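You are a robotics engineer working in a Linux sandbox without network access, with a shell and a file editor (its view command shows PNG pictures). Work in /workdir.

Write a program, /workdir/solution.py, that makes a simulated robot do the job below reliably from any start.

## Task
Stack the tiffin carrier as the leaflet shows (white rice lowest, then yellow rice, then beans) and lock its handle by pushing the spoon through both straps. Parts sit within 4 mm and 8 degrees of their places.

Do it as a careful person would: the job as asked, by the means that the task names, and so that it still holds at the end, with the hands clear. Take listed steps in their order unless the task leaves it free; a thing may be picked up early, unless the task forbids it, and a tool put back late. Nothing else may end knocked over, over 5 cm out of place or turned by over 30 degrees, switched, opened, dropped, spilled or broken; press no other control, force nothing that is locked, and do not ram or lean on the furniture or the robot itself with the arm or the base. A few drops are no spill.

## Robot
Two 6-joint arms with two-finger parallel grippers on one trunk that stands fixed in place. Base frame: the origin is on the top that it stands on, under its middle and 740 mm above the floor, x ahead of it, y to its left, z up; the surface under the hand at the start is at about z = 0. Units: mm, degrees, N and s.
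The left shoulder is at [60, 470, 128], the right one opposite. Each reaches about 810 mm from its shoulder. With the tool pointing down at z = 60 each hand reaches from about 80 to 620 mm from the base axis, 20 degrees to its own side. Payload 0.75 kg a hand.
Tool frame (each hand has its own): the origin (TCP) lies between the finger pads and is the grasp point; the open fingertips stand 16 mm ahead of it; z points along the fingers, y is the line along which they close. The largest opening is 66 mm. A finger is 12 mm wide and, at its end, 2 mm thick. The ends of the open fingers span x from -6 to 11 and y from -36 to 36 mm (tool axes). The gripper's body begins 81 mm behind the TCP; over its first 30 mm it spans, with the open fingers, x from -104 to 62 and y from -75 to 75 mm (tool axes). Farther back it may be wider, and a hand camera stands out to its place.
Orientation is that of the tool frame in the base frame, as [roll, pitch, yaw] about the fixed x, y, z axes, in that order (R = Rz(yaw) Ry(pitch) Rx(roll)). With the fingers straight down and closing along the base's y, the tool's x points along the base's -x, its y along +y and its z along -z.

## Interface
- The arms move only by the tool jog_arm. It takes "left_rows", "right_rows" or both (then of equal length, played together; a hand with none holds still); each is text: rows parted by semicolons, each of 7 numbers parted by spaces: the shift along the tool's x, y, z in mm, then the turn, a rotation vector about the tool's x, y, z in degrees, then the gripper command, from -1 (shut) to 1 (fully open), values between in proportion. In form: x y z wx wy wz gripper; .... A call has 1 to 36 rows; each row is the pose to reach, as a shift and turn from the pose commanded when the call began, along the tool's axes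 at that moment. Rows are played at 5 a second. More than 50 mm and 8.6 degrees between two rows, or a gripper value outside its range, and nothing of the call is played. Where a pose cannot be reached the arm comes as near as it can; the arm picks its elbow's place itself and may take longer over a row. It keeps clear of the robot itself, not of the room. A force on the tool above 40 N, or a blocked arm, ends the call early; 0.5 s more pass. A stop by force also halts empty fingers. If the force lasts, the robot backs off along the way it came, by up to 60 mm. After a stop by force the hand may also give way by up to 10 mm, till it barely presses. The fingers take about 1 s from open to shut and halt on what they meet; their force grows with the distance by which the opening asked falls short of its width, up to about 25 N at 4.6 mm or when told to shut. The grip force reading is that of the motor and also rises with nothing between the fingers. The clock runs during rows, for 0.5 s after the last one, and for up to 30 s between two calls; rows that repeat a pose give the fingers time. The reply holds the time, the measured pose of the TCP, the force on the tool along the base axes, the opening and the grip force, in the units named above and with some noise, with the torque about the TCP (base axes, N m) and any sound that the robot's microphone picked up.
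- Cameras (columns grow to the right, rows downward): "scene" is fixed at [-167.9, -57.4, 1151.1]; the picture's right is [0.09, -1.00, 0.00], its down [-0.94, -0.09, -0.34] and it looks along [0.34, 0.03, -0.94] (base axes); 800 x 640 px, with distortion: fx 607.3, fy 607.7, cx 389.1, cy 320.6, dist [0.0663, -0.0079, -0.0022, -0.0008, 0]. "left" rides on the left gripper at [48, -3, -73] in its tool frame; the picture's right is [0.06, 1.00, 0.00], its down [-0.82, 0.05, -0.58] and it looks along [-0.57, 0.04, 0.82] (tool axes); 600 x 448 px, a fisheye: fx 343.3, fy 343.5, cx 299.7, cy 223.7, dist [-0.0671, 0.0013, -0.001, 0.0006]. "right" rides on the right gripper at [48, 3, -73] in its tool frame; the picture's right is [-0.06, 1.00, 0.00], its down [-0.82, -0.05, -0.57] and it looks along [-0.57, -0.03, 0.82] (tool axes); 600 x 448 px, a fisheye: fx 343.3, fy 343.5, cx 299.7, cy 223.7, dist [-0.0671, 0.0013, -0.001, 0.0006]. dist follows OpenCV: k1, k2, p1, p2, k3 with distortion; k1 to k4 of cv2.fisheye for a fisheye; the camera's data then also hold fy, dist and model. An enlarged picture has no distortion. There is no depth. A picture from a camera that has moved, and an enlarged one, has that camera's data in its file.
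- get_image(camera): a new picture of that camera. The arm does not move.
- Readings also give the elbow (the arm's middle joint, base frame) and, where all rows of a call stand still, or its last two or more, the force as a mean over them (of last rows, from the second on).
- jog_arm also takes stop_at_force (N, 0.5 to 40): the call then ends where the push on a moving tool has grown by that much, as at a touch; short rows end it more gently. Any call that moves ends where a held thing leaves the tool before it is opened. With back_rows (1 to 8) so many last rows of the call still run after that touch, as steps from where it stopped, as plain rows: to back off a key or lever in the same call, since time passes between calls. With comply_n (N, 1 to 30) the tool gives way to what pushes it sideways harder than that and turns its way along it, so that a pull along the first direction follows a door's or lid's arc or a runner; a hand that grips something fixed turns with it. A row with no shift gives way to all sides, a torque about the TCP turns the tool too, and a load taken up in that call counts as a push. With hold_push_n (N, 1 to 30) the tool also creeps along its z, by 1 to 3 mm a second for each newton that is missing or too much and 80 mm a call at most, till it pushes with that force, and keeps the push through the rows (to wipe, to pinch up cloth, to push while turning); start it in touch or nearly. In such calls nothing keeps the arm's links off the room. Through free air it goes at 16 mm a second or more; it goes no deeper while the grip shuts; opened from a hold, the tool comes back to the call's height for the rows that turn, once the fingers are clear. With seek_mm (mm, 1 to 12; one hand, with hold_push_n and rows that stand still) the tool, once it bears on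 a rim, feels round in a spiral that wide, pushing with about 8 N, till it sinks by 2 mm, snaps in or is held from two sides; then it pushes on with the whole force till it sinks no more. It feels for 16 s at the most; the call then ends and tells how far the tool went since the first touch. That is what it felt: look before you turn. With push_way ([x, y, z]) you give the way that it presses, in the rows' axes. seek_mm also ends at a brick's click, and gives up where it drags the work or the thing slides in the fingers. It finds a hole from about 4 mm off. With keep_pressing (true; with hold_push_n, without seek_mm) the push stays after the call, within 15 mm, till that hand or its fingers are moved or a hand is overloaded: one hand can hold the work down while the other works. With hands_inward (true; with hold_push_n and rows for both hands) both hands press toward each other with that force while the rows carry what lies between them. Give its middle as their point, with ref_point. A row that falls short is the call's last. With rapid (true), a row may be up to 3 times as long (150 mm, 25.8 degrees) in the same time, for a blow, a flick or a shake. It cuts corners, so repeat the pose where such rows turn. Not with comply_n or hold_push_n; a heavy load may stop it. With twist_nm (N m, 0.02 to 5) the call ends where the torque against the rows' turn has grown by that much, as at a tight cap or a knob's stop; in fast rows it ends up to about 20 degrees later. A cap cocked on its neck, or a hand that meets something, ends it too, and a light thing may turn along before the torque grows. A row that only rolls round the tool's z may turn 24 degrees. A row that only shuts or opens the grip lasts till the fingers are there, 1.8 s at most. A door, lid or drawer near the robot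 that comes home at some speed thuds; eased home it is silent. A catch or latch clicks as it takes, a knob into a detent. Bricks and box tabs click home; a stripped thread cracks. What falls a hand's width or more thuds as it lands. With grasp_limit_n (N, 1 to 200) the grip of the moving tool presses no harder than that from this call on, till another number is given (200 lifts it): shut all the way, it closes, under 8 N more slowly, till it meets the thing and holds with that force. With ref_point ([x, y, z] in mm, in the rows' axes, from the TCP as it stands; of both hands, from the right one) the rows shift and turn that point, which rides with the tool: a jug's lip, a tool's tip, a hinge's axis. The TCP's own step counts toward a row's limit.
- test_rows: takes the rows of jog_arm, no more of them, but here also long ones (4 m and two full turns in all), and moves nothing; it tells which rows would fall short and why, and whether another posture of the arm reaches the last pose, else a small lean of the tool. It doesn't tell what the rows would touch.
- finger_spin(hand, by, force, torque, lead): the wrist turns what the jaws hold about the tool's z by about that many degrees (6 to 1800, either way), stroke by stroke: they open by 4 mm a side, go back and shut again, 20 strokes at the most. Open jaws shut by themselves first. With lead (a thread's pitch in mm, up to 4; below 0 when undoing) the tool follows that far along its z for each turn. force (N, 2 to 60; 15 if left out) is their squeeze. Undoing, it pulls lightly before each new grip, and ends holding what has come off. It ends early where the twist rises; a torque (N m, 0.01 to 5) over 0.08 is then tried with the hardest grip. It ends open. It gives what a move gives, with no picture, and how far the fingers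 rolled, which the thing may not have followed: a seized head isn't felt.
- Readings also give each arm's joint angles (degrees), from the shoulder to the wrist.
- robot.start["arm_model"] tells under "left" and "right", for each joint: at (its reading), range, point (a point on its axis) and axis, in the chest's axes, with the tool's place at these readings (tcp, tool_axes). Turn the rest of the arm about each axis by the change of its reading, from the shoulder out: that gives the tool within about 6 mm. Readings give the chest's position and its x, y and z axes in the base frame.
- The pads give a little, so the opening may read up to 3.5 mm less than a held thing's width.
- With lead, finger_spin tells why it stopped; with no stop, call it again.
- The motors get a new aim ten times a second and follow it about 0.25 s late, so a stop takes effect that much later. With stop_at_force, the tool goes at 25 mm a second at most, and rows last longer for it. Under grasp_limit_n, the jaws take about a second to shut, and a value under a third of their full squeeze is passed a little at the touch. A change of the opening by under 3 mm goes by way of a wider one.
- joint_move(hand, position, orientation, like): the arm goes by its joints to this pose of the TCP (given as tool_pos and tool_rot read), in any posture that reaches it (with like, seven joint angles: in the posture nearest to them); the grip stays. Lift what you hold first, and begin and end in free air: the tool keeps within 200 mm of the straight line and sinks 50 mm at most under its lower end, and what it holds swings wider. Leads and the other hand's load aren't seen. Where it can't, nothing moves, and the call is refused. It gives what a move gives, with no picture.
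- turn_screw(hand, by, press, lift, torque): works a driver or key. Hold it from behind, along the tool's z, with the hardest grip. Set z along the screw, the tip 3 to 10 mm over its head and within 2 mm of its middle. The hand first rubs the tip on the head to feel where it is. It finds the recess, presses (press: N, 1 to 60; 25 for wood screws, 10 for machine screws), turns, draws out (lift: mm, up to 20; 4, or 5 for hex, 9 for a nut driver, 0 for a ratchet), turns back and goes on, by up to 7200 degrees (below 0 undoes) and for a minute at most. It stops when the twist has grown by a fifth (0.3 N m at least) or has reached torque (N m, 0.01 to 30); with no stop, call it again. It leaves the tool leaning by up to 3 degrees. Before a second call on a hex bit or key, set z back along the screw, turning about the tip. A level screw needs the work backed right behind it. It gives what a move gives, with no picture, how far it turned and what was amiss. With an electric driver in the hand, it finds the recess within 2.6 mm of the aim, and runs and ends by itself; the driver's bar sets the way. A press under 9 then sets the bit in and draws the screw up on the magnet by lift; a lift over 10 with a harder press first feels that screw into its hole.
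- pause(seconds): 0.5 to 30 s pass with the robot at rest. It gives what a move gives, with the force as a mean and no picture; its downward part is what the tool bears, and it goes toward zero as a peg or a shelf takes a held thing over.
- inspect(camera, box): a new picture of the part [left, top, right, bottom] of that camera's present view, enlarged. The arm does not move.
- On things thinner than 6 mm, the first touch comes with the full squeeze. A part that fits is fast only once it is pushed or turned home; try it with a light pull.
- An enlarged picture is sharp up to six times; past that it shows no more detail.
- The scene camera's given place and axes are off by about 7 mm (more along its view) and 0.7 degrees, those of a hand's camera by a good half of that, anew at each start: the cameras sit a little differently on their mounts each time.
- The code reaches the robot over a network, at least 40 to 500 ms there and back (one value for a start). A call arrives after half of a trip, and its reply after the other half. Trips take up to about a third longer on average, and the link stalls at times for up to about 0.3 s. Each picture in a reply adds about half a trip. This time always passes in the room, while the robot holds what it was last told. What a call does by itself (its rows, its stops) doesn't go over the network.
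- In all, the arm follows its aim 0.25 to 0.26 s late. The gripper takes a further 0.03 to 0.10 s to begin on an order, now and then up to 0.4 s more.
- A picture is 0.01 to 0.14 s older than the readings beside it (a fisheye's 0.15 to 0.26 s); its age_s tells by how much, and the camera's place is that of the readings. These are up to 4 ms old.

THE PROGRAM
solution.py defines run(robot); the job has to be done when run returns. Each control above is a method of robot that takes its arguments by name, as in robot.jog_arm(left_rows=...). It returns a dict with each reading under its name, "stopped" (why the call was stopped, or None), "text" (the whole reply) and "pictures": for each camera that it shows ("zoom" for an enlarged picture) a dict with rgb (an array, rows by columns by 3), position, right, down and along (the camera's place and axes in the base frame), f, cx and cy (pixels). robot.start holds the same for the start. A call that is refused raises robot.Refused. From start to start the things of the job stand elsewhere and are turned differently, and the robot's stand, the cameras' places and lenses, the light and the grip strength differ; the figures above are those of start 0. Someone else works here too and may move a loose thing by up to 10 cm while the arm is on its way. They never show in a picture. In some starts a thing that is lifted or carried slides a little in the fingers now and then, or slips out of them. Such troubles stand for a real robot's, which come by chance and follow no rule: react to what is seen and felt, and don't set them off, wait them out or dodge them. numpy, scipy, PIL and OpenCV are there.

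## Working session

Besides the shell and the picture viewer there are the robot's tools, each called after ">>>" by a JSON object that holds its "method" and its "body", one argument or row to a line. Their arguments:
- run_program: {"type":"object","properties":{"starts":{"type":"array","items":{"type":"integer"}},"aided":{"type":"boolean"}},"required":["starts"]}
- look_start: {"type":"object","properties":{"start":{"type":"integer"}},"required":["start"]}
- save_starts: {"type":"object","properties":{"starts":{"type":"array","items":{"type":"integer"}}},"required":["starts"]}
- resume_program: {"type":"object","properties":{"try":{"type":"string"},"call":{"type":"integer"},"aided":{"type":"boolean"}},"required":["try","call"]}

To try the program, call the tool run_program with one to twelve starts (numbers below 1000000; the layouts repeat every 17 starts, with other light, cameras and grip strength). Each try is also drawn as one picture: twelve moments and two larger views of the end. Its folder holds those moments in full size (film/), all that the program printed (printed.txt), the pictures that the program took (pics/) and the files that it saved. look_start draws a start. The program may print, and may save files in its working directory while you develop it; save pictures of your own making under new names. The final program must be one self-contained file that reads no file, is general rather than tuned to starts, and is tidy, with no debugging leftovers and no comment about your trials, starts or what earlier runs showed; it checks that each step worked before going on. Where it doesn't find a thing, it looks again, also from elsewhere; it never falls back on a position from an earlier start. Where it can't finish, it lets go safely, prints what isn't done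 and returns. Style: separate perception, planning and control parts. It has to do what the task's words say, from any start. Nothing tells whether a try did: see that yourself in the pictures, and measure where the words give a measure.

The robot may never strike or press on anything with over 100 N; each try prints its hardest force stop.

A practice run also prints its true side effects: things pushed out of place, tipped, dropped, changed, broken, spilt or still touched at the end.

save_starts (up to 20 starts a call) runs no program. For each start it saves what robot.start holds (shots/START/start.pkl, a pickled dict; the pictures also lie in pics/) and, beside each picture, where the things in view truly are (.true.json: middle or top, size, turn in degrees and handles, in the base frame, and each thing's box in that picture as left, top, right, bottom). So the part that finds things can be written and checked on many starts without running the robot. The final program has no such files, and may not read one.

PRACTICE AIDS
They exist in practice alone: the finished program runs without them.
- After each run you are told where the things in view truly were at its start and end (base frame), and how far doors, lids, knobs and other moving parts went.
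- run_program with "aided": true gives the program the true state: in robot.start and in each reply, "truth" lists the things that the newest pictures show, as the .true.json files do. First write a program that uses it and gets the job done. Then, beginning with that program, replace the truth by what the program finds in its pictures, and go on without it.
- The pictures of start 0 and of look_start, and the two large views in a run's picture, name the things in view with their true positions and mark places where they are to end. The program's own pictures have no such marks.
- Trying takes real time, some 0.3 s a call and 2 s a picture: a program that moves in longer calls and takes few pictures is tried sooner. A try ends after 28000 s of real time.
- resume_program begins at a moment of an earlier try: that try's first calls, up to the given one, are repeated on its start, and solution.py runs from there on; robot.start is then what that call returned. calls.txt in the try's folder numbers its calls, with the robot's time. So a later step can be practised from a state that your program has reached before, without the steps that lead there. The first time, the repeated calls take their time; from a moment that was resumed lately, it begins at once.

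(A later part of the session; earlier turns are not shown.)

```bash
cd /workdir && cat src/30_fit.py src/60_plan.py
```

```text
# ----------------------------------------------------------------------------
# Perception: pictures and edge fitting
# ----------------------------------------------------------------------------

class Picture:
    """One camera picture with its lens model."""

    def __init__(self, data):
        self.rgb = np.ascontiguousarray(data["rgb"])
        self.size = np.array(self.rgb.shape[1::-1])
        self.focal = np.array([data["f"], data.get("fy", data["f"])], float)
        self.centre = np.array([data["cx"], data["cy"]], float)
        self.fisheye = data.get("model") == "fisheye"
        self.dist = np.array(data.get("dist", [0, 0]), float)
        axes = np.array([data["right"], data["down"], data["along"]], float).T
        self.given_pose = pose(Rotation.from_matrix(axes).as_matrix(), data["position"])
        self._slopes = None

    def project(self, points):
        """Pixels of points in the camera's frame."""
        radial = np.hypot(points[..., 0], points[..., 1]) + 1e-9
        if self.fisheye:
            angle = np.arctan2(radial, points[..., 2])
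            reach = angle * (1 + sum(k * angle ** (2 * i + 2) for i, k in enumerate(self.dist)))
        else:
            reach = np.minimum(radial / np.maximum(points[..., 2], 1e-3), 3.0)
            reach = reach * (1 + self.dist[0] * reach ** 2 + self.dist[1] * reach ** 4)
        return self.centre + self.focal * points[..., :2] * (reach / radial)[..., None]

    def shows(self, pixels, border=3):
        inside = ((pixels > border) & (pixels < self.size - 1 - border)).all(-1)
        if self.fisheye:
            inside &= np.linalg.norm(pixels - self.centre, axis=-1) < 0.54 * self.size[0]
        return inside

    def sample(self, image, pixels):
        pixels = pixels.astype(np.float32)
        return cv2.remap(image, pixels[..., 0], pixels[..., 1], cv2.INTER_LINEAR, borderMode=cv2.BORDER_REPLICATE)

    def slopes(self):
        """Gradients of brightness and of two colour contrasts."""
        if self._slopes is None:
            r, g, b = np.log(self.rgb.astype(np.float32) + 20).transpose(2, 0, 1)
            layers = cv2.GaussianBlur(np.dstack([(r + g + b) / 3, b - r, g - (r + b) / 2]), (0, 0), 0.8)
            self._slopes = [cv2.Sobel(layers, -1, dx, 1 - dx, scale=1 / 8) for dx in (1, 0)]
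        return self._slopes


class EdgeSearch:
    """The picture's edges found across each visible edge point of a posed shape.

    Offsets are in mm at the thing, and `rates` tells how a step of the shape
    (in its own frame) moves each point across its edge.
    """

    KEPT = 7

    def __init__(self, picture, shape, T, blockers, spread, least=1.5):
        eye = inverse(T)[:3, 3]
        points, tangents = shape.edges(eye)
        seen = apply(T, points)
        keep = picture.shows(picture.project(seen))
        keep[keep] = ~shape.hides(eye, points[keep], -0.15)
        for other, other_T, margin in blockers:
            back = inverse(other_T)
            keep[keep] = ~other.hides(back[:3, 3], apply(back, seen[keep]), margin)
        keep &= np.abs((unit(points - eye) * tangents).sum(1)) < 0.96
        self.points, tangents, seen = points[keep], tangents[keep], seen[keep]
        self.count = len(seen)
        if self.count < 12:
            self.count = 0
            return
        self.pixels = picture.project(seen)
        by_axis = np.stack([picture.project(seen + 0.1 * axis) - self.pixels for axis in T[:3, :3].T], 2) * 10
        run = np.einsum("nij,nj->ni", by_axis, tangents)
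        self.normals = unit(run)[:, ::-1] * [1, -1]
        across = np.einsum("ni,nij->nj", self.normals, by_axis)
        self.scale = np.linalg.norm(across, axis=1)
        across = unit(across)
        self.rates = np.c_[across, np.cross(self.points, across) * np.radians(1)]
        self.doubt = np.sqrt(np.einsum("ni,ij,nj->n", self.rates, spread, self.rates))
        self._find_edges(picture, run, np.clip(3 * self.doubt, least, 45) + 2 / self.scale)

    def _find_edges(self, picture, run, reach):
        half = int(min((reach * self.scale).max(), 160)) + 2
        steps = np.arange(-half, half + 1)
        line = self.pixels[:, None] + steps[None, :, None] * self.normals[:, None]
        nx, ny = self.normals.T[:, :, None, None]
        stride = unit(run) * np.clip(0.5 * np.linalg.norm(run, axis=1), 1.0, 4.0)[:, None]
        across, power = 0, 0
        for k in (-1, 0, 1):
            gx, gy = (picture.sample(s, line + k * stride[:, None]) for s in picture.slopes())
            across = across + (gx * nx + gy * ny) / 3
            power = power + (gx ** 2 + gy ** 2).sum(2) / 3
        strength = np.linalg.norm(across, axis=2)
        weight = (strength ** 2 / (power + 1e-9)) ** 3 * strength ** 2 / (strength ** 2 + 0.012 ** 2)
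        weight *= 0.75 + 0.25 * strength / (strength + 0.05)
        before, here, after = strength[:, :-2], strength[:, 1:-1], strength[:, 2:]
        offsets = (steps[1:-1] + 0.5 * (before - after) / np.minimum(before - 2 * here + after, -1e-9))
        offsets /= self.scale[:, None]
        peak = (here > before) & (here >= after) & picture.shows(line[:, 1:-1], 2) & (np.abs(offsets) < reach[:, None])
        weight = np.where(peak, weight[:, 1:-1], 0)
        best = np.argsort(-weight, axis=1)[:, :self.KEPT]
        self.weights = np.take_along_axis(weight, best, 1)
        self.offsets = np.where(self.weights > 0, np.take_along_axis(offsets, best, 1), 1e3)
        self.reach = reach

    def _votes(self, moved, blur):
        """Each found edge's vote for points that have moved so far."""
        return self.weights * np.exp(-0.5 * ((self.offsets - moved[..., None]) / blur[:, None]) ** 2)

    def _blur(self, blur):
        return np.maximum(blur, 0.8 / self.scale)

    def support(self, step, blur=0.35):
        """For each point, from 0 to 1, how well an edge of the picture lies on it."""
        return self._votes(self.rates @ step, self._blur(blur)).max(1)

    def scores(self, steps, blur):
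        """Summed support of many steps at once, less what clutter gives by chance."""
        blur = self._blur(blur)
        grid = np.linspace(-1, 1, int(np.clip(4 * (self.reach / blur).max(), 21, 241)))
        table = self._votes(grid[:, None] * self.reach, blur).max(2)
        table -= 0.7 * table.mean(0)
        table[[0, -1]] = 0
        index = np.clip(((steps @ self.rates.T) / self.reach + 1) * (len(grid) - 1) / 2 + 0.5, 0, len(grid) - 1)
        return table[index.astype(int), np.arange(self.count)].sum(1)

    def equations(self, step, blur):
        """Weighted normal equations that draw the points to their nearest edges."""
        blur = self._blur(blur)
        votes = self._votes(self.rates @ step, blur)
        best = votes.argmax(1)[:, None]
        weight = np.take_along_axis(votes, best, 1)[:, 0] / (8 * blur ** 2)
        target = np.take_along_axis(self.offsets, best, 1)[:, 0]
        return (self.rates.T * weight) @ self.rates, self.rates.T @ (weight * target)


class Fit:
    """The pose of a shape in a camera's frame, from the edges in its pictures.

    `spread` is the covariance of the guess, as a step in the shape's frame.
    `blockers` are (shape, pose in the camera's frame, margin) that may hide it.
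    `surprise` tells by how many standard deviations the fit departs from the guess.
    """

    def __init__(self, pictures, shape, guess, spread, blockers=()):
        self.T, self.quality, self.count, self.surprise = guess, 0.0, 0, 0.0
        self.information = np.zeros((6, 6))
        spread = spread + np.diag([1e-4] * 6)
        stiffness = np.linalg.inv(spread)
        window = spread
        for stage in range(4):
            searches = [EdgeSearch(p, shape, self.T, blockers, window) for p in pictures]
            searches = [s for s in searches if s.count]
            if not searches:
                return
            home = to_step(inverse(self.T) @ guess)
            if stage < 2:
                starts, blur = self._hunt(searches, window, home, stiffness)
            else:
                starts, blur = [np.zeros(6)], 0.6
            settled = [self._settle(searches, start, blur, home, stiffness) for start in starts]
            _, step, self.information, pull = max(settled, key=lambda s: s[0])
            self.T = self.T @ from_step(step)
            window = np.linalg.inv(stiffness + self.information / (250 if stage == 0 else 10))
        moved = to_step(inverse(guess) @ self.T)
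        self.surprise = np.sqrt(moved @ stiffness @ moved)
        self.pull = pull - self.information @ step
        self.points = np.concatenate([s.points for s in searches])
        self.support = np.concatenate([s.support(step) for s in searches])
        self.count, self.quality = len(self.support), float(self.support.mean())

    @staticmethod
    def _hunt(searches, window, home, stiffness):
        """Random search, from coarse to fine, for the few most promising steps."""
        random = np.random.default_rng(0)
        root = np.linalg.cholesky(window)
        doubt = np.sqrt(np.mean(np.concatenate([s.doubt for s in searches]) ** 2))
        steps = random.normal(size=(2500, 6)) @ root.T
        steps[0] = 0
        rates = np.concatenate([s.rates for s in searches])
        blur = max(doubt / 4, 0.4)
        for _ in range(4):
            score = sum(s.scores(steps, blur) for s in searches)
            score -= np.einsum("ni,ij,nj->n", steps - home, stiffness, steps - home)
            best = steps[np.argsort(-score)[:60]]
            jitter = np.linalg.inv(np.linalg.inv(window) * 4 + rates.T @ rates / len(rates) / (0.6 * blur) ** 2)
            steps = np.r_[best, np.repeat(best, 20, 0) + random.normal(size=(1200, 6)) @ np.linalg.cholesky(jitter).T]
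            blur = max(blur * 0.65, 0.4)
        starts = []
        for step in best:
            if len(starts) < 8 and all(np.abs(rates @ (step - other)).mean() > 0.7 * blur for other in starts):
                starts.append(step)
        return starts, blur * 1.3

    @staticmethod
    def _settle(searches, step, blur, home, stiffness):
        for blur in np.r_[np.geomspace(blur, 0.3, 8), [0.3] * 3]:
            information, pull = map(sum, zip(*(s.equations(step, blur) for s in searches)))
            step = np.linalg.solve(information + stiffness, pull + stiffness @ home)
        score = sum(s.support(step).sum() for s in searches) - (step - home) @ stiffness @ (step - home)
        return score, step, information, pull


# ----------------------------------------------------------------------------
# Planning: grips, viewpoints and routes
# ----------------------------------------------------------------------------

APPROACH = 75.0       # from where a hand looks at a part to where it grips it
BACK_OFF = 24.0       # from a part that is let go to where the fingers are clear
LIFT = 35.0
FREE_GAP = 28.0       # kept from everything on a route
CRUISE = 68.0         # kept over the table on a route, since loose things may have been moved
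WORK_LIMIT = 690.0    # the table's far side


def room_for(bodies, obstacles):
    """Clearance of the bodies from the obstacles, the table and the far side."""
    least = clearance(bodies, obstacles)
    for shape, T in bodies[1:]:
        skin = apply(T, shape.skin)
        least = min(least, skin[:, 2].min(), WORK_LIMIT + FREE_GAP - skin[:, 0].max())
    return least


def reach_cost(hand, tools):
    margin = min(joint_margin(joints(hand, T)) for T in tools)
    return np.inf if margin < -5 else 2 * max(1 - margin / 22, 0) ** 2 + max(-margin, 0)


def room_cost(hand, tools, part, obstacles):
    """The cost of passing the tool poses with open fingers, and the first of them also with shut ones."""
    least = FAR
    for T, opening in [(T, part.opening) for T in tools] + [(tools[0], part.widths[0])]:
        least = min(least, room_for(arm_bodies(hand, joints(hand, T), opening), obstacles))
        if least < 2:
            return np.inf
    return 4 * max(1 - (least - 6) / 18, 0) ** 2 + max(6 - least, 0)


class Site:
    """A place where a part is taken or left, in one of its allowed turns.

    `way` lists the part's poses on its way in; the last is where it stands.
    The fingers go no nearer than x = `outer` of that last pose.
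    """

    def __init__(self, way, back, cost=0.0, outer=-np.inf):
        self.way, self.back, self.cost, self.outer = way, back, cost, outer
        self.pose = way[-1]

    def tools(self, grip):
        last = self.pose @ shift(max(self.outer - apply(grip, FINGERTIP)[0], 0), 0, 0) @ grip
        return [last] + [T @ grip for T in self.way[-2::-1]] + [last @ shift(0, 0, -self.back)]


def table_sites(part, T):
    return [Site([shift(0, 0, LIFT) @ T @ turn(Z, a), T @ turn(Z, a)], APPROACH) for a in part.turns]


def spoon_site(frame, roll):
    """The spoon may start out rolled, which eases the arm's reach, and comes level as it goes home."""
    home, start = frame @ shift(SPOON_HOME, 0, SPOON.seat + 2), np.array([SPOON_WAIT - SPOON_TIP - SPOON_HOME, 0, 0, roll, 0, 0])
    return Site([home @ from_step(start * share) for share in np.linspace(1, 0, 6)], BACK_OFF, (roll / 22) ** 2,
                FINGER_STOP - SPOON_HOME)


def carrier_sites(part, frame):
    if part is SPOON:
        return [spoon_site(frame @ turn(Z, a), roll) for a in (0, 180) for roll in range(-16, 17, 8)]
    heights = np.linspace(STRAP_TOP + 18, part.seat, int((STRAP_TOP - part.seat) / 30) + 2)
    return [Site([frame @ turn(Z, a) @ shift(0, 0, z) for z in heights], BACK_OFF) for a in part.turns]


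class Transfer:
    """One hand takes a part at one site with a grip and leaves it at another.

    A wide turn of the wrist on the way is awkward when the fingers lean.
    """

    def __init__(self, hand, grip, source, target, cost):
        self.hand, self.grip, self.source, self.target = hand, grip, source, target
        swing = (joints(hand, source.pose @ grip) - joints(hand, target.pose @ grip))[5]
        self.cost = cost + (swing / 200 * (180 - tilt_of(grip)) / 30) ** 2


def alike(A, B):
    return norm(to_step(inverse(A) @ B)) < 20


class GripPlanner:
    """Finds the hand and grip for moving a part, shunning transfers that have failed."""

    def __init__(self, part, obstacles, failed=()):
        self.part, self.obstacles = part, obstacles
        self.grips = {hand: [(cost + sum(1.5 for t in failed if t.hand == hand and alike(t.grip, grip)), grip)
                             for cost, grip in part.grips] for hand in HANDS}

    def _reachable(self, hand, grips, sites):
        """For each grip, the (cost, site) within the arm's reach."""
        found = [[(site.cost + reach_cost(hand, site.tools(grip)), site) for site in sites] for _, grip in grips]
        return [[option for option in options if option[0] < np.inf] for options in found]

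    def _best_site(self, hand, grip, options):
        best = (np.inf, None)
        for cost, site in sorted(options, key=lambda o: o[0]):
            if cost < best[0]:
                cost += room_cost(hand, site.tools(grip), self.part, self.obstacles)
                best = min(best, (cost, site), key=lambda o: o[0])
        return best

    def _ranked(self, hand, grips, site_lists, count):
        """The cheapest few (cost, grip, sites) that serve one site of each list."""
        reachable = zip(grips, *(self._reachable(hand, grips, sites) for sites in site_lists))
        hopes = [(cost + sum(min(o[0] for o in options) for options in ends), cost, grip, ends)
                 for (cost, grip), *ends in reachable if all(ends)]
        found = []
        for hope, cost, grip, ends in sorted(hopes, key=lambda h: h[0]):
            if len(found) >= count and hope >= found[count - 1][0]:
                break
            sites = []
            for options in ends[::-1]:
                if cost < np.inf:
                    extra, site = self._best_site(hand, grip, options)
                    cost, sites = cost + extra, [site] + sites
            if cost < np.inf:
                found = sorted(found + [(cost, grip, sites)], key=lambda f: f[0])
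        return found[:count]

    def site(self, hand, grip, sites):
        """The site that suits a given grip best."""
        for _, _, (site,) in self._ranked(hand, [(0, grip)], [sites], 1):
            return site
        raise Trouble(f"the {hand} hand cannot put the {self.part.name} down as it holds it")

    def direct(self, sources, targets, choices=None):
        """The best single transfer, or None."""
        choices = choices or self.grips
        found = [Transfer(hand, grip, *sites, cost) for hand, grips in choices.items()
                 for cost, grip, sites in self._ranked(hand, grips, [sources, targets], 4)]
        return min(found, key=lambda t: t.cost, default=None)

    def next_transfer(self, sources, targets):
        """The transfer to make now, and whether it ends at a target rather than on the table."""
        direct = self.direct(sources, targets)
        if direct is None or direct.cost > 4.5:
            relay = self.relay(sources, targets)
            if relay and (direct is None or relay.cost < direct.cost - 2):
                return relay, False
        if direct is None:
            raise Trouble(f"no grip takes the {self.part.name} to the carrier")
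        return direct, True

    def relay(self, sources, targets):
        """The best transfer to a free spot from which a second one reaches the target."""
        first, second = ({hand: [(cost, grip) for cost, grip, _ in self._ranked(hand, self.grips[hand], [sites], 8)]
                          for hand in HANDS} for sites in (sources, targets))
        period = 360 // len(self.part.turns)
        spots = []
        for x, y, yaw in itertools.product(range(120, 521, 50), range(-400, 401, 50), range(0, period, 30)):
            T = standing(x, y, yaw) @ self.part.rest
            sites = table_sites(self.part, T)
            hope = sum(min([cost + reach_cost(hand, [site.pose @ grip]) for hand in HANDS
                            for cost, grip in choices[hand][:3] for site in sites[::len(sites) // 8 + 1]], default=np.inf)
                       for choices in (first, second))
            if hope < np.inf and clearance([(self.part.shape, T)], self.obstacles) > 35:
                spots.append((hope + norm(T[:3, 3] - targets[0].pose[:3, 3]) / 1000, sites))
        found = []
        for _, sites in sorted(spots, key=lambda s: s[0])[:25]:
            onward = self.direct(sites, targets, second)
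            there = onward and self.direct(sources, sites, first)
            if there:
                there.cost = (there.cost + onward.cost) / 2
                found.append(there)
        return min(found, key=lambda t: t.cost, default=None)


def looking(eye, target, aim):
    """Tool pose whose camera at `eye` has the target `aim` degrees off the fingers."""
    sight = np.asarray(target, float) - eye
    lean = 90 - np.degrees(np.arcsin(-sight[2] / norm(sight))) - aim
    return pose(grasp(eye, heading(sight), lean)[:3, :3], eye) @ shift(-48, 0, 73)


def viewpoints(hand, target, distances, elevations):
    """Reachable (cost, tool pose, way to the eye) round a target."""
    for distance, elevation, bearing, aim in itertools.product(distances, elevations, range(0, 360, 12), (16, 40)):
        way = (turn(Z, bearing) @ turn(Y, -elevation))[:3, 0]
        T = looking(target + distance * way, target, aim)
        cost = reach_cost(hand, [T])
        if cost < np.inf:
            yield cost + distance / 150, T, way


def hidden_share(camera, lens, points, bodies):
    hidden = ~lens.shows(lens.project(apply(inverse(camera), points)), 15)
    for shape, T in bodies:
        back = inverse(T)
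        hidden |= shape.hides(apply(back, camera[:3, 3]), apply(back, points), 3.0)
    return hidden.mean()


def best_viewpoint(hand, mount, lens, options, points, blockers, obstacles):
    """The cheapest of the (cost, tool pose) that sees the points and keeps clear of the obstacles."""
    best = (np.inf, None)
    for cost, T in sorted(options, key=lambda o: o[0]):
        if cost >= best[0]:
            break
        cost += 8 * hidden_share(T @ mount, lens, points, blockers + [(finger_shape(66), T)])
        if cost < best[0] and room_for(arm_bodies(hand, joints(hand, T), 66), obstacles) > FREE_GAP + 8:
            best = (cost, T)
    if best[1] is None:
        raise Trouble(f"the {hand} hand finds no place to look from")
    return best[1]


def levelled(T):
    """The pose with its z turned upright by the shortest way."""
    axis = np.cross(T[:3, 2], Z)
    return pose(turn(unit(axis), tilt_of(T))[:3, :3] @ T[:3, :3], T[:3, 3])


class RoutePlanner:
    """Finds a free way for one arm. What it holds, as (shape, pose in the tool), stays level."""

    def __init__(self, hand, opening, obstacles, held=None):
        self.hand, self.opening, self.obstacles, self.held = hand, opening, obstacles, held

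    def between(self, a, b, share):
        """Joint angles so far along the leg from a to b."""
        q = a + (b - a) * share
        if self.held is None:
            return q
        load = self.held[1]

        def tilt(q):
            T = tool_pose(self.hand, q) @ load
            return to_step(inverse(levelled(T)) @ T)

        T = levelled(tool_pose(self.hand, q) @ load) @ from_step(tilt(a) * (1 - share) + tilt(b) * share)
        return joints(self.hand, T @ inverse(load))

    def _room(self, q):
        """The tool's place, the arm's clearance and the height of its lowest point."""
        bodies = arm_bodies(self.hand, q, self.opening)
        if self.held:
            bodies.append((self.held[0], bodies[0][1] @ self.held[1]))
        return (bodies[0][1][:3, 3], room_for(bodies, self.obstacles),
                min(apply(T, shape.skin)[:, 2].min() for shape, T in bodies))

    def _clear(self, q, ends, gap):
        """Whether a posture keeps the gap and the height, or less of them only near the route's ends."""
        place, room, height = self._room(q)
        return (room >= min([gap] + [least - 3 + norm(place - end) / 6 for end, least, _ in ends])
                and height >= min([CRUISE] + [lowest - 6 + norm((place - end)[:2]) / 2 for end, _, lowest in ends]))

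    def _free(self, a, b, ends, gap):
        count = int(np.abs((b - a) * JOINT_LEVERS).max() / 22) + 2
        samples = np.array([self.between(a, b, t) for t in np.linspace(0, 1, count + 1)])
        return (min(map(joint_margin, samples)) > min(joint_margin(a), joint_margin(b), 0) - 4
                and np.abs(np.diff(samples, axis=0)).max() < 30
                and all(self._clear(samples[i], ends, gap) for i in np.argsort(np.arange(count + 1) % 4)))

    def _exits(self, q):
        """Stops on the way out of a posture: higher up, nearer to the shoulder and aside."""
        T = tool_pose(self.hand, q)
        inward = (SHOULDERS[self.hand] + HAND_LENGTH * T[:3, 2] - T[:3, 3]) * [1, 1, 0]
        for height, radius, swing in itertools.product((T[2, 3], T[2, 3] + 50, 220, 290, 350), (700, 430, 330, 240),
                                                       (0, -15, 15)):
            step = max(height - T[2, 3], 0) * Z + max(norm(inward) - radius, 0) * unit(inward)
            yield joints(self.hand, shift(*step) @ T) + (swing, 0, 0, 0, 0, 0)

    def _scattered(self, start, goal, count):
        """Stops at random round the route's ends."""
        for q in np.random.default_rng(0).uniform(np.minimum(start, goal) - 30, np.maximum(start, goal) + 30, (count, 6)):
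            if self.held:
                q = joints(self.hand, levelled(tool_pose(self.hand, q) @ self.held[1]) @ inverse(self.held[1]))
            yield q

    def route(self, start, goal):
        """Joint angles of the stops on a short free way from start to goal."""
        ends = [self._room(start), self._room(goal)]
        if self._free(start, goal, ends, FREE_GAP):
            return [goal]
        for gap, count, power in ((FREE_GAP, 0, 1), (FREE_GAP * 0.7, 400, 2)):
            stops = np.unique([*self._exits(start), *self._exits(goal), *self._scattered(start, goal, count)], axis=0)
            stops = np.array([start, goal] + [q for q in stops if joint_margin(q) > 0 and self._clear(q, ends, gap)])
            lengths = np.linalg.norm((stops[:, None] - stops) * JOINT_LEVERS, axis=2) ** power + 200 ** power
            free = functools.lru_cache(None)(lambda i, j: self._free(stops[i], stops[j], ends, gap))
            for _ in range(60 + count):
                onward, way = dijkstra(lengths, indices=1, return_predecessors=True)[1], [0]
                while onward[way[-1]] >= 0:
                    way.append(onward[way[-1]])
                blocked = next((leg for leg in zip(way, way[1:]) if not free(*leg)), None)
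                if blocked is None:
                    break
                lengths[blocked] = lengths[blocked[::-1]] = np.inf
            if way[-1] == 1 and blocked is None:
                return stops[way[1:]]
        raise NoWay(f"the {self.hand} arm finds no free way")
```

```bash
cd /workdir && cat dev/suffix.py dev/faults.py; cat /tmp/show.sh; cat /tmp/slips.py
```

```text
# ======== development only ========
import pickle, time as _time, traceback
np.set_printoptions(precision=1, suppress=True, linewidth=200)
_NAMES={'tiffin carrier frame':'frame','deep tiffin tier':'white rice','medium tiffin tier':'yellow rice','shallow tiffin tier':'beans','tiffin lid':'lid','carrier handle':'handle','locking spoon':'spoon','spoon block':'block','leaflet':'leaflet'}
_S=dict(n=0,t=0,truth={},fresh={},file=None,fits=[],moves=[],job=None)
def log(*a):
    if _S['file'] is None: _S['file']=open('log.txt','w')
    print(f"[{_S['n']:3d} {_S['t']:5.0f}]",*a,file=_S['file'],flush=True)
class _Spy:
    def __init__(s,robot):
        s._r=robot; s.start=robot.start; s.Refused=robot.Refused; s._note(robot.start)
    def _note(s,r):
        _S['t']=r.get('time',_S['t'])
        if r.get('truth') is not None:
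            tr=r['truth']; tr=tr if isinstance(tr,list) else sum(tr.values(),[])
            _S['fresh']={_NAMES.get(o['name'],o['name']):o for o in tr}; _S['truth'].update(_S['fresh'])
    def __getattr__(s,k):
        f=getattr(s._r,k)
        def g(**kw):
            r=f(**kw); _S['n']+=1; s._note(r); _S['last']=r
            if r.get('stopped'): log('STOPPED',r['text'][:600])
            elif 'sound' in r and r['sound']: log('SOUND',r['sound'])
            return r
        return g
def _wrap(cls,name,before=None,after=None):
    f=getattr(cls,name)
    def g(self,*a,**k):
        x=before(self,*a,**k) if before else None
        r=f(self,*a,**k)
        if after: after(self,r,x,*a,**k)
        return r
    setattr(cls,name,g)
def _overlay(pic,fit,ok):
    if not hasattr(pic,'im'): pic.im=pic.rgb[:,:,::-1].copy()
    if fit.count:
        px=pic.project(apply(fit.T,fit.points))
        for p,w in zip(px,fit.support):
            cv2.circle(pic.im,tuple(int(v) for v in p*16),14,((0,255,0) if ok else (255,255,0)) if w>0.35 else (0,0,255),-1,cv2.LINE_AA,4)
    cv2.putText(pic.im,str(_S['n']),(4,16),0,0.55,(0,255,255),1)
    cv2.imwrite(f"ov_{_S['n']:03d}.jpg",pic.im,[1,88])
def _fit_after(self,fit,x,hand,name,picture,spread):
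    room=self; guess=inverse(room.camera(hand))@room.pose(name); d=to_step(inverse(guess)@fit.T)
    if room is not _S['job'].room:
        _S.setdefault('trials',[]).append((fit.quality,name,fit,picture))
        if not _S.get('ident'): log(f'   wide {hand[0]} {name:11s} q{fit.quality:.2f} n{fit.count:3d} d{d}'); _S['trials']=[]
        return
    log(f"   fit {hand[0]} {name:11s} q{fit.quality:.2f} n{fit.count:3d} d{d} sd{np.sqrt(np.diag(spread))}")
    _overlay(picture,fit,fit.quality>=Eyes.GOOD_FIT)
    _S['fits'].append(dict(n=_S['n'],hand=hand,name=name,guess=guess,T=fit.T,q=fit.quality,count=fit.count,info=fit.information,spread=spread,
        cam=room.camera(hand),read=dict(room.q),poses={n:room.pose(n) for n in room.poses},holder=dict(room.holder),joints={h:room.joints(h) for h in HANDS},opening=dict(room.opening),truth=_S['fresh']))
_wrap(Room,'fit',after=_fit_after)
def _follow_after(self,r,x,path,touching=False,**k):
    room=self.room; want=path[-1]-x; got=room.joints(self.hand)-x
    e=to_step(inverse(pose(None,tool_pose(self.hand,path[-1])[:3,3]))@pose(None,room.tool(self.hand)[:3,3]))[:3]
    L=_S['last']
    with np.printoptions(precision=2):
        log(f" move {self.hand[0]} {len(path):2d} want{want} miss{got-want} xyz{e.round(1)} sag{self.sag} F{np.round(L[self.hand+'_wrist_force'])} w{L[self.hand+'_grip_width']}")
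    _S['moves'].append(dict(n=_S['n'],hand=self.hand,want=want,got=got,q=room.q[self.hand],sag=self.sag,slack=self.slack,load=self.load,touching=touching,last=path[-1]-(path[-2] if len(path)>1 else x)))
_wrap(Arm,'follow',before=lambda s,*a,**k:s.room.joints(s.hand),after=_follow_after)
_wrap(Arm,'set_jaws',after=lambda s,r,x,o:log(' jaws',s.hand,o,'->',r))
def _true_rel(name):
    a,b=_S['truth'].get('frame'),_S['fresh'].get(name)
    if not a or not b: return ''
    F=standing(a['centre'][0],a['centre'][1],a['yaw'])
    return f"true c{apply(inverse(F),b['centre'])} yaw{wrap(b['yaw']-a['yaw'],180):.0f} tilt{b['tilt']}"
def _watch_after(self,r,x,own=True):
    part=self.part; T=self.in_carrier(); c=(part.shape.low+part.shape.high)/2*[0,0,1]
    e=Rotation.from_matrix(T[:3,:3]).as_euler('xyz',degrees=True); e[2]=wrap(e[2],180)
    F=self.room.pose('frame'); f=_S['truth'].get('frame')
    log(f"  WATCH {part.name} est c{apply(T,c)} rpy{e} z{T[2,3]:.1f} "+(f"tip{self.tip()} " if part is SPOON and self.home is not None else '')+f"{_true_rel(part.name)} F{F[:2,3]}"+(f"{f['centre'][:2]}t{f['tilt']}" if f else ''))
_wrap(Handling,'watch',after=_watch_after)
_wrap(Handling,'in_place',after=lambda s,r,x:(_watch_after(s,r,x),log('== in_place',s.name,r)))
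for _c,_ns in ((Handling,('pick','insert','set_down','release','post_watcher','steer','recover','withdraw','close_on','line_up')),(Bench,('park','search')),(Threading,('seat',)),(Locking,('pierce','mount_ledge','advance','seat'))):
    for _n in _ns: _wrap(_c,_n,before=lambda s,*a,_n=_n,**k:log('==',_n,getattr(s,'name',''),*[v for v in a if isinstance(v,(str,float))]))
_wrap(GripPlanner,'next_transfer',after=lambda s,r,x,*a:log('== plan',s.part.name,r[0].hand,f'cost {r[0].cost:.1f} tilt {180-tilt_of(r[0].grip):.0f} at',apply(r[0].grip,FINGERTIP),'last',r[1],r[0].target.pose[:3,3]))
_wrap(Bench,'__init__',after=lambda s,r,x,robot:_S.update(job=s))
_wrap(Trouble,'__init__',after=lambda s,r,x,*a:log('== TROUBLE',*a))
def _truth_pose(name):
    o=_S['truth'][name]; c=o['centre']
    return standing(c[0],c[1],o['yaw'],c[2]+3 if name=='spoon' else 0)
def _identify_after(self,r,x,hand,rivals,*a):
    tr=_S.pop('trials',[]); out=''; _S['ident']=False
    for n in {t[1] for t in tr}:
        q=sorted([t for t in tr if t[1]==n],key=lambda t:-t[0]); out+=f" {n}: n{q[0][2].count} "+' '.join(f'{t[0]:.2f}' for t in q[:4])
    log('== identify',r,rivals[0][1][:2,3],out)
    if tr: t=max(tr,key=lambda t:t[0]); _overlay(t[3],t[2],r)
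_wrap(Finder,'identify',before=lambda *a:_S.update(ident=True),after=_identify_after)
def _leaf_after(self,r,x):
    room=self.room
    log('== leaflet',sorted(round(float(m[0]),2) for m in LEAFLET_MARKS.matches(room,self.views,0.5)))
    log('== found',{n:[round(float(v),1) for v in (*room.pose(n)[:3,3],heading(room.pose(n)[:3,0]))] for n in room.poses})
    log('== offsets',room.offset)
    if _STOP=='survey': raise Trouble('survey only')
_wrap(Finder,'place_leaflet',after=_leaf_after)
_wrap(Finder,'beans_show',after=lambda s,r,x,h:log('== beans_show',r))
_STOP=None
_run=run
def run(robot):
    t0=_time.time()
    try: _run(_Spy(robot))
    except Exception: print(traceback.format_exc()[-900:]); log(traceback.format_exc())
    pickle.dump((_S['fits'],_S['moves']),open('log.pkl','wb'))
    print(f"calls {_S['n']} sim {_S['t']:.0f}s real {_time.time()-t0:.0f}s")

# ======== development only: injected faults ========
_FRAMES={0: (229, -57), 1: (419, 81), 2: (393, 138), 3: (406, -13), 4: (359, 40), 5: (252, 69), 6: (407, 138), 7: (377, 42), 8: (276, 141), 9: (425, -102), 10: (211, 66), 11: (335, 186), 12: (180, -15), 13: (499, 26), 14: (270, 76), 15: (97, 143), 16: (401, -5)}
_FAULTS={0:[('fall','handle',100),('drop','spoon',25)],1:[('fall','lid',100),('drop','spoon',-5)],2:[('fall','white rice',100),('drop','spoon',-40)],
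 3:[('drop','yellow rice',210),('drop','spoon',65)],4:[('drop','lid',210),('trouble','spoon',-60)],5:[('drop','handle',210),('trouble','spoon',-5)],
 6:[('trouble','white rice',70),('fall','spoon',100)],7:[('drop','beans',170),('drop','spoon',52)],8:[('fall','handle',100),('drop','spoon',-60)],
 9:[('drop','white rice',210),('fall','spoon',100)],10:[('fall','lid',100),('drop','spoon',25)],11:[('fall','beans',100),('drop','handle',210)]}
def _faults():
    if 'faults' not in _S:
        c=_S['truth']['frame']['centre']
        _S['faults']=list(_FAULTS.get(min(_FRAMES,key=lambda s:norm(np.subtract(_FRAMES[s],c[:2]))),[]))
    return _S['faults']
def _fault_watch(self,r,x,own=True):
    for f in _faults():
        if f[0]!='fall' and f[1]==self.name and (self.tip()[0] if self.part is SPOON else self.in_carrier()[2,3])<f[2]:
            _faults().remove(f); log('== FAULT',f); print('FAULT',f)
            if f[0]=='drop': self.release(BACK_OFF)
            raise Trouble('injected')
_wrap(Handling,'watch',after=_fault_watch)
def _fault_follow(self,r,x,path,*a,**k):
    if not self.load: return
    for f in _faults():
        if f[0]=='fall' and f[1]==self.load and self.room.skin(f[1])[:,2].min()>f[2]:
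            _faults().remove(f); log('== FAULT',f,self.room.pose(f[1])[:3,3]); print('FAULT',f,self.room.pose(f[1])[:3,3])
            self.set_jaws(48); self.set_jaws(0)
            raise Trouble('injected')
_wrap(Arm,'follow',after=_fault_follow)
#!/bin/bash
awk -F'[][]' -v a=$2 -v b=$3 '{split($2,x," "); if (x[1]>=a && x[1]<=b) print}' /workdir/runs/$1/log.txt | cut -c1-${4:-170}
import sys,glob,re
for d in sorted(glob.glob('runs/01[5-9]_*')+glob.glob('runs/02*')):
    try: L=open(d+'/log.txt').read().split('\n')
    except OSError: continue
    last=''; tj=0; nj=0
    for i,l in enumerate(L):
        m=re.match(r'\[\s*(\d+)\s+(\d+)\]',l)
        if not m: continue
        if ' jaws ' in l and ' 0 ->' in l: tj=int(m[2]); nj=int(m[1])
        if 'TROUBLE' in l and ('left the tool' in l or 'not held as' in l or 'has left' in l):
            pos=[x for x in L[max(i-12,0):i] if 'tool_pos' in x]
            print(d[5:],m[1],'dt',int(m[2])-tj,'dn',int(m[1])-nj,'|',last,'|',l[22:70].replace('arm was stopped: stopped in',''),pos[-1] if pos else '')
        if '==' in l and 'TROUBLE' not in l and 'park' not in l: last=l[15:45]
```

```bash
cd /workdir && for s in 68 73 75; do echo "--- $s"; grep -n "^ *[0-9]* *==" runs/019_start$s/log.txt | cut -c1-170 | head -24; done
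```

```text
--- 68
--- 73
--- 75
```

```bash
cd /workdir && for s in 68 73 75; do echo "--- $s"; grep "==" runs/019_start$s/log.txt | grep -v "park\|identify\|steer\|post_watcher\|leaflet\|found\|offsets" | cut -c1-150 | head -22; done
```

```text
--- 68
[ 37    62] == plan white rice right cost 0.3 tilt 0 at [-5.3 50.8 46. ] last True [226.5 -58.    3. ]
[ 37    62] == pick white rice
[ 43    82] == close_on white rice
[ 48    88] == insert white rice
[ 48    88] == line_up white rice
[ 70   137] == TROUBLE the right arm was stopped: stopped in row 5 (right hand): the held thing left the tool; the commanded pose is now the measured 
[ 70   137] == recover white rice
[ 70   137] == release white rice 24.0
[ 76   142] == in_place white rice True
[ 76   142] == plan yellow rice left cost 4.0 tilt 8 at [-5.3 50.8 38.4] last True [227.  -56.5  57. ]
[ 76   142] == pick yellow rice
[ 83   172] == close_on yellow rice
[ 88   179] == insert yellow rice
[ 88   179] == line_up yellow rice
[117   216] == seat yellow rice
[125   225] == release yellow rice 24.0
[129   230] == in_place yellow rice True
[130   234] == plan beans right cost 0.0 tilt 0 at [ 0.  51.1 30. ] last True [226.7 -56.7 103. ]
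[130   234] == pick beans
[136   252] == close_on beans
[141   259] == insert beans
[141   259] == line_up beans
--- 73
[ 40    75] == plan white rice right cost 0.4 tilt 0 at [ 0.  51.1 46. ] last False [ 170. -100.    0.]
[ 40    75] == pick white rice
[ 45   113] == close_on white rice
[ 50   121] == set_down white rice
[ 56   137] == release white rice 75.0
[ 59   143] == plan white rice left cost 0.4 tilt 0 at [-5.3 50.8 46. ] last True [252.6  67.3   2.9]
[ 59   143] == pick white rice
[ 65   166] == close_on white rice
[ 70   173] == insert white rice
[ 70   173] == line_up white rice
[ 90   213] == TROUBLE the white rice and the frame are not both to be seen
[ 90   213] == recover white rice
[ 90   213] == withdraw white rice
[ 94   224] == TROUBLE the left arm was stopped: stopped in row 7 (left hand): the held thing left the tool; the commanded pose is now the measured on
[ 94   224] == recover white rice
[ 94   224] == release white rice 24.0
[100   230] == in_place white rice True
[100   230] == plan yellow rice left cost 0.2 tilt 0 at [ 0.  51.1 38. ] last True [264.7  78.4  56.7]
[100   230] == pick yellow rice
[106   256] == close_on yellow rice
[115   268] == insert yellow rice
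[115   268] == line_up yellow rice
--- 75
[ 38    67] == plan white rice left cost 3.3 tilt 0 at [10.6 50.  46. ] last True [382.5  46.    2.9]
[ 38    67] == pick white rice
[ 45    94] == close_on white rice
[ 50   101] == insert white rice
[ 50   101] == line_up white rice
[ 85   152] == seat white rice
[ 91   158] == release white rice 24.0
[ 95   163] == in_place white rice True
[ 96   168] == plan yellow rice left cost 1.4 tilt 0 at [ 5.3 50.8 38. ] last True [381.5  45.9  56.9]
[ 96   168] == pick yellow rice
[102   186] == close_on yellow rice
[107   192] == insert yellow rice
[107   192] == line_up yellow rice
[117   223] == TROUBLE the yellow rice and the frame are not both to be seen
[117   223] == recover yellow rice
[117   223] == set_down yellow rice
[119   229] == TROUBLE the left arm was stopped: stopped in row 7 (left hand): the held thing left the tool; the commanded pose is now the measured on
[119   229] == recover yellow rice
[119   229] == release yellow rice 24.0
[125   234] == in_place yellow rice False
[125   234] == plan yellow rice left cost 1.8 tilt 8 at [-15.8  48.6  38.4] last True [380.3  44.5  57.1]
[125   234] == pick yellow rice
```

```bash
cd /workdir && /tmp/show.sh 019_start68 42 72 190 | grep -v "^.*wide" | head -110
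```

```text
[ 42    82]  move r  6 want[-0.01  2.96  5.35 -0.06 -7.92 -0.12] miss[-0.02 -0.14  0.14 -0.21 -0.41  0.1 ] xyz[ 1.1 -0.2  0.3] sag[-0.1  -0.74 -0.55 -0.08 -0.17  0.13] F[0. 0. 3.] w22.0
[ 43    82]    fit r white rice  q0.77 n254 d[-0.1  0.6 -0.1  0.1  0.1 -0. ] sd[2.4 2.4 2.1 0.6 0.5 0.5]
[ 43    82] == close_on white rice
[ 44    84]  move r  4 want[ 0.01  2.67  2.21  0.32 -4.4  -0.13] miss[-0.04  0.26 -0.39  0.29  0.03 -0.3 ] xyz[ 1.1  1.6 -0. ] sag[-0.13 -0.39 -0.95  0.2   0.3  -0.06] F[0. 1. 1.] w22.0
[ 45    84]    fit r white rice  q0.76 n267 d[-0.1  0.4 -0.1  0.  -0.  -0. ] sd[1.9 1.9 1.8 0.5 0.5 0.5]
[ 46    86]  jaws right 0 -> 2.4
[ 47    88]  move r  9 want[-0.   -3.39 -4.11 -0.01  7.5   0.03] miss[-0.02  0.89  0.03 -0.05  0.03 -0.01] xyz[-0.4 -0.6 -6.2] sag[-0.13 -0.39 -0.95  0.2   0.3  -0.06] F[ 0.  0. -6.] w2.4
[ 48    88]    fit r white rice  q0.79 n241 d[ 2.2 -0.1  0.5  0.3  0.  -1.9] sd[1.5 1.5 1.9 1.5 1.6 1.5]
[ 48    88] == insert white rice
[ 48    88] == line_up white rice
[ 48    88] == post_watcher white rice
[ 49    94]  move l 17 want[-25.11  24.31 -21.8   -9.98  -3.83  38.93] miss[-0.04  0.76  0.11 -0.23 -0.03 -0.19] xyz[ 1.4 -1.8 -5.3] sag[-0.07 -0.06 -0.6  -0.23 -0.01 -0.21] F[-6.  2. -4.] w
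[ 50    98]  move l 17 want[-25.65  24.1  -22.41  -9.98  -3.89  40.01] miss[-0.04  0.31 -0.16  0.05  0.15 -0.07] xyz[ 0.2 -0.4 -1.9] sag[-0.04 -0.82 -0.72  0.    0.   -0.01] F[-6.  7. -4.] w
[ 51    98]    fit l frame       q0.67 n649 d[ 0.1 -0.5 -1.4 -0.2 -0.  -0.1] sd[8.7 8.4 6.8 0.9 1.3 1.2]
[ 52    98]    fit r white rice  q0.80 n242 d[ 0.1  0.1 -0.1  0.  -0.1 -0.1] sd[0.6 0.5 0.5 0.4 0.5 0.3]
[ 53   106]  move r 26 want[  6.91  -5.36  -6.97  -1.14  11.35 -65.55] miss[-0.28  0.14  0.15  0.39 -0.05 -0.15] xyz[ 0.1 -0.6 -1.7] sag[-0.06 -0.92 -0.83  0.25  0.13 -0.12] F[ 2.  1. -5.] w
[ 54   112]  move r 26 want[  6.17  -5.61  -6.97   0.06  11.26 -66.81] miss[ 0.17  0.11 -0.09  0.02  0.38  0.14] xyz[-1.4  0.1 -0.3] sag[ 0.2  -1.11 -0.96 -0.11  0.26  0.04] F[ 1.  0. -6.] w
[ 55   118]  move r 26 want[  5.4   -4.51  -8.25   0.8   12.46 -67.14] miss[-0.09 -0.43  0.16 -0.   -0.2   0.11] xyz[-0.2 -1.1  1.7] sag[ 0.02 -1.24 -0.87 -0.13 -0.08 -0.1 ] F[ 1.  1. -5.] w
[ 56   121]  move r  9 want[15.09 11.65 -4.32 -0.   -6.87 -0.13] miss[-0.18  0.39 -0.23  0.13  0.07 -0.35] xyz[ 1.2  1.  -1.5] sag[ 0.1  -0.82 -1.03 -0.12  0.13 -0.21] F[ 0. -4. -4.] w1.9
[ 57   121]    fit l frame       q0.67 n649 d[-0.  -0.1 -0.1 -0.  -0.  -0.1] sd[1.6 1.  1.6 0.2 0.3 0.4]
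[ 57   121] == steer white rice
[ 58   121]    fit l frame       q0.65 n257 d[-0.  -0.   0.   0.   0.  -0.1] sd[0.4 0.4 0.4 0.2 0.2 0.3]
[ 58   121]    fit l white rice  q0.68 n366 d[ 2.4 -1.9 -8.7 -2.1 -0.8 -0.6] sd[5.9 4.7 5.2 1.1 1.  1.3]
[ 59   121]    fit r white rice  q0.29 n245 d[ 0.3 -0.5 -0.2  0.1  0.2  0.1] sd[0.5 0.3 0.4 0.3 0.4 0.2]
[ 59   121]    fit r frame       q0.68 n100 d[-0.9  6.9 -1.5  1.1  0.7  0.2] sd[2.2 1.9 1.1 0.4 0.5 0.6]
[ 59   121]   WATCH white rice est c[ -1.6  -1.7 215.3] rpy[-3.  -0.6 -1.4] z186.3 true c[  1.4  -0.  221. ] yaw-1 tilt3 F[227.2 -57. ][229.0, -57.0]t0
[ 60   125]  move r  4 want[ 0.   -2.05  1.58  0.   -1.9  -1.78] miss[ 0.03  0.08 -0.02 -0.15  0.07  0.2 ] xyz[ 0.3 -0.1 -0.5] sag[ 0.03 -1.34 -0.56 -0.21 -0.04 -0.08] F[3. 7. 0.] w1.9
[ 61   125]    fit l frame       q0.69 n256 d[-0.  -0.1 -0.  -0.  -0.  -0. ] sd[1.3 0.8 1.  0.2 0.2 0.3]
[ 61   125]    fit l white rice  q0.68 n349 d[-0.8 -0.9  6.4  0.6 -0.   0.3] sd[1.6 1.5 2.2 0.6 0.7 0.7]
[ 61   125]   WATCH white rice est c[ -0.2   0.  228.9] rpy[-0.3  0.2  0.5] z199.9 true c[ -0.7  -0.7 229. ] yaw1 tilt0 F[227.5 -56.8][229.0, -57.0]t0
[ 62   126]  move r  2 want[ 0.    0.    1.1   0.   -1.01  0.17] miss[-0.01 -0.14  0.14  0.08 -0.2  -0.16] xyz[-0.2  0.1  0.3] sag[ 0.02 -1.44 -0.55 -0.05 -0.1  -0.29] F[ 4.  7. -0.] w1.9
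[ 63   126]    fit l frame       q0.69 n265 d[ 0.1 -0.1 -0.2 -0.  -0.  -0. ] sd[1.5 0.9 1.2 0.2 0.2 0.3]
[ 63   126]    fit l white rice  q0.69 n354 d[ 0.1 -0.3  0.3  0.1 -0.1  0.1] sd[1.2 1.2 1.5 0.4 0.5 0.6]
[ 63   126]   WATCH white rice est c[  0.2  -0.1 223.8] rpy[-0.2  0.2  0.6] z194.8 true c[ -0.7  -0.7 223. ] yaw1 tilt0 F[227.5 -56.8][229.0, -57.0]t0
[ 64   130]  move r 12 want[ 0.22 -0.65  9.68 -0.28 -9.16  0.83] miss[-0.08 -0.03 -0.31 -0.22  0.32 -0.09] xyz[ 1.2 -0.5  1.8] sag[ 0.03 -1.3  -0.69 -0.13  0.1  -0.13] F[ 2.  6. -1.] w2.1
[ 64   130] == steer white rice
[ 65   130]    fit l frame       q0.69 n310 d[ 0.6  0.1  0.  -0.2 -0.   0.1] sd[1.5 1.  1.2 0.2 0.2 0.3]
[ 65   130]    fit l white rice  q0.24 n399 d[-1.6 -0.7 -3.9 -0.7  0.1  0. ] sd[2.5 2.2 2.7 0.5 0.6 0.7]
[ 66   130]    fit r white rice  q0.65 n222 d[ 0.4 -0.9 -4.1 -0.9 -0.  -0.4] sd[2.1 1.1 2.1 0.5 0.5 0.7]
[ 66   130]    fit r frame       q0.72 n 90 d[ 1.9 -0.   0.3 -0.   0.   0.2] sd[1.6 1.5 1.1 0.3 0.3 0.5]
[ 66   130]   WATCH white rice est c[ -1.4   4.1 168.6] rpy[-9.9 -0.6  0.1] z140.0 true c[  1.3  -4.3 168. ] yaw0 tilt10 F[227.4 -56.7][228.0, -57.0]t0
[ 67   134]  move r  7 want[ 1.8  -5.44  6.68 -2.99 -8.62  1.91] miss[-0.31 -0.07  0.49 -0.03 -0.54 -0.1 ] xyz[ 2.1 -0.8 -2. ] sag[-0.1  -1.38 -0.16  0.08 -0.36 -0.25] F[ 4.  7. -0.] w2.7
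[ 68   134]    fit l frame       q0.69 n299 d[ 0.3  1.   0.2 -0.3 -0.1  0.3] sd[1.2 0.8 1.  0.2 0.2 0.3]
[ 68   134]    fit l white rice  q0.23 n401 d[-1.8  1.2 -2.4 -0.2  0.4 -0. ] sd[2.7 2.2 2.9 0.6 0.6 0.6]
[ 68   134]   WATCH white rice est c[ -2.3   4.7 169.2] rpy[-10.9  -1.5  -0.4] z140.7 true c[  1.9  -5.  169. ] yaw0 tilt12 F[227.2 -56.9][227.0, -58.0]t0
[ 69   136] STOPPED time: 136.2
left_joint angles: [50.9, 27.0, 0.0, 52.3, 17.9, 96.4, -79.9]
[ 70   137] == TROUBLE the right arm was stopped: stopped in row 5 (right hand): the held thing left the tool; the commanded pose is now the measured one
[ 70   137] == recover white rice
[ 70   137] == release white rice 24.0
[ 71   139]  jaws right 22 -> 22.1
[ 72   141]  move r  5 want[ 0.3  -1.13 -3.16  0.01  4.3  -0.03] miss[-0.29  0.34 -0.16  0.29  0.35 -0.09] xyz[ 0.9 -0.3 -1.7] sag[-0.13 -0.39 -0.95  0.2   0.3  -0.06] F[ 1.  1. -4.] w22.1
```

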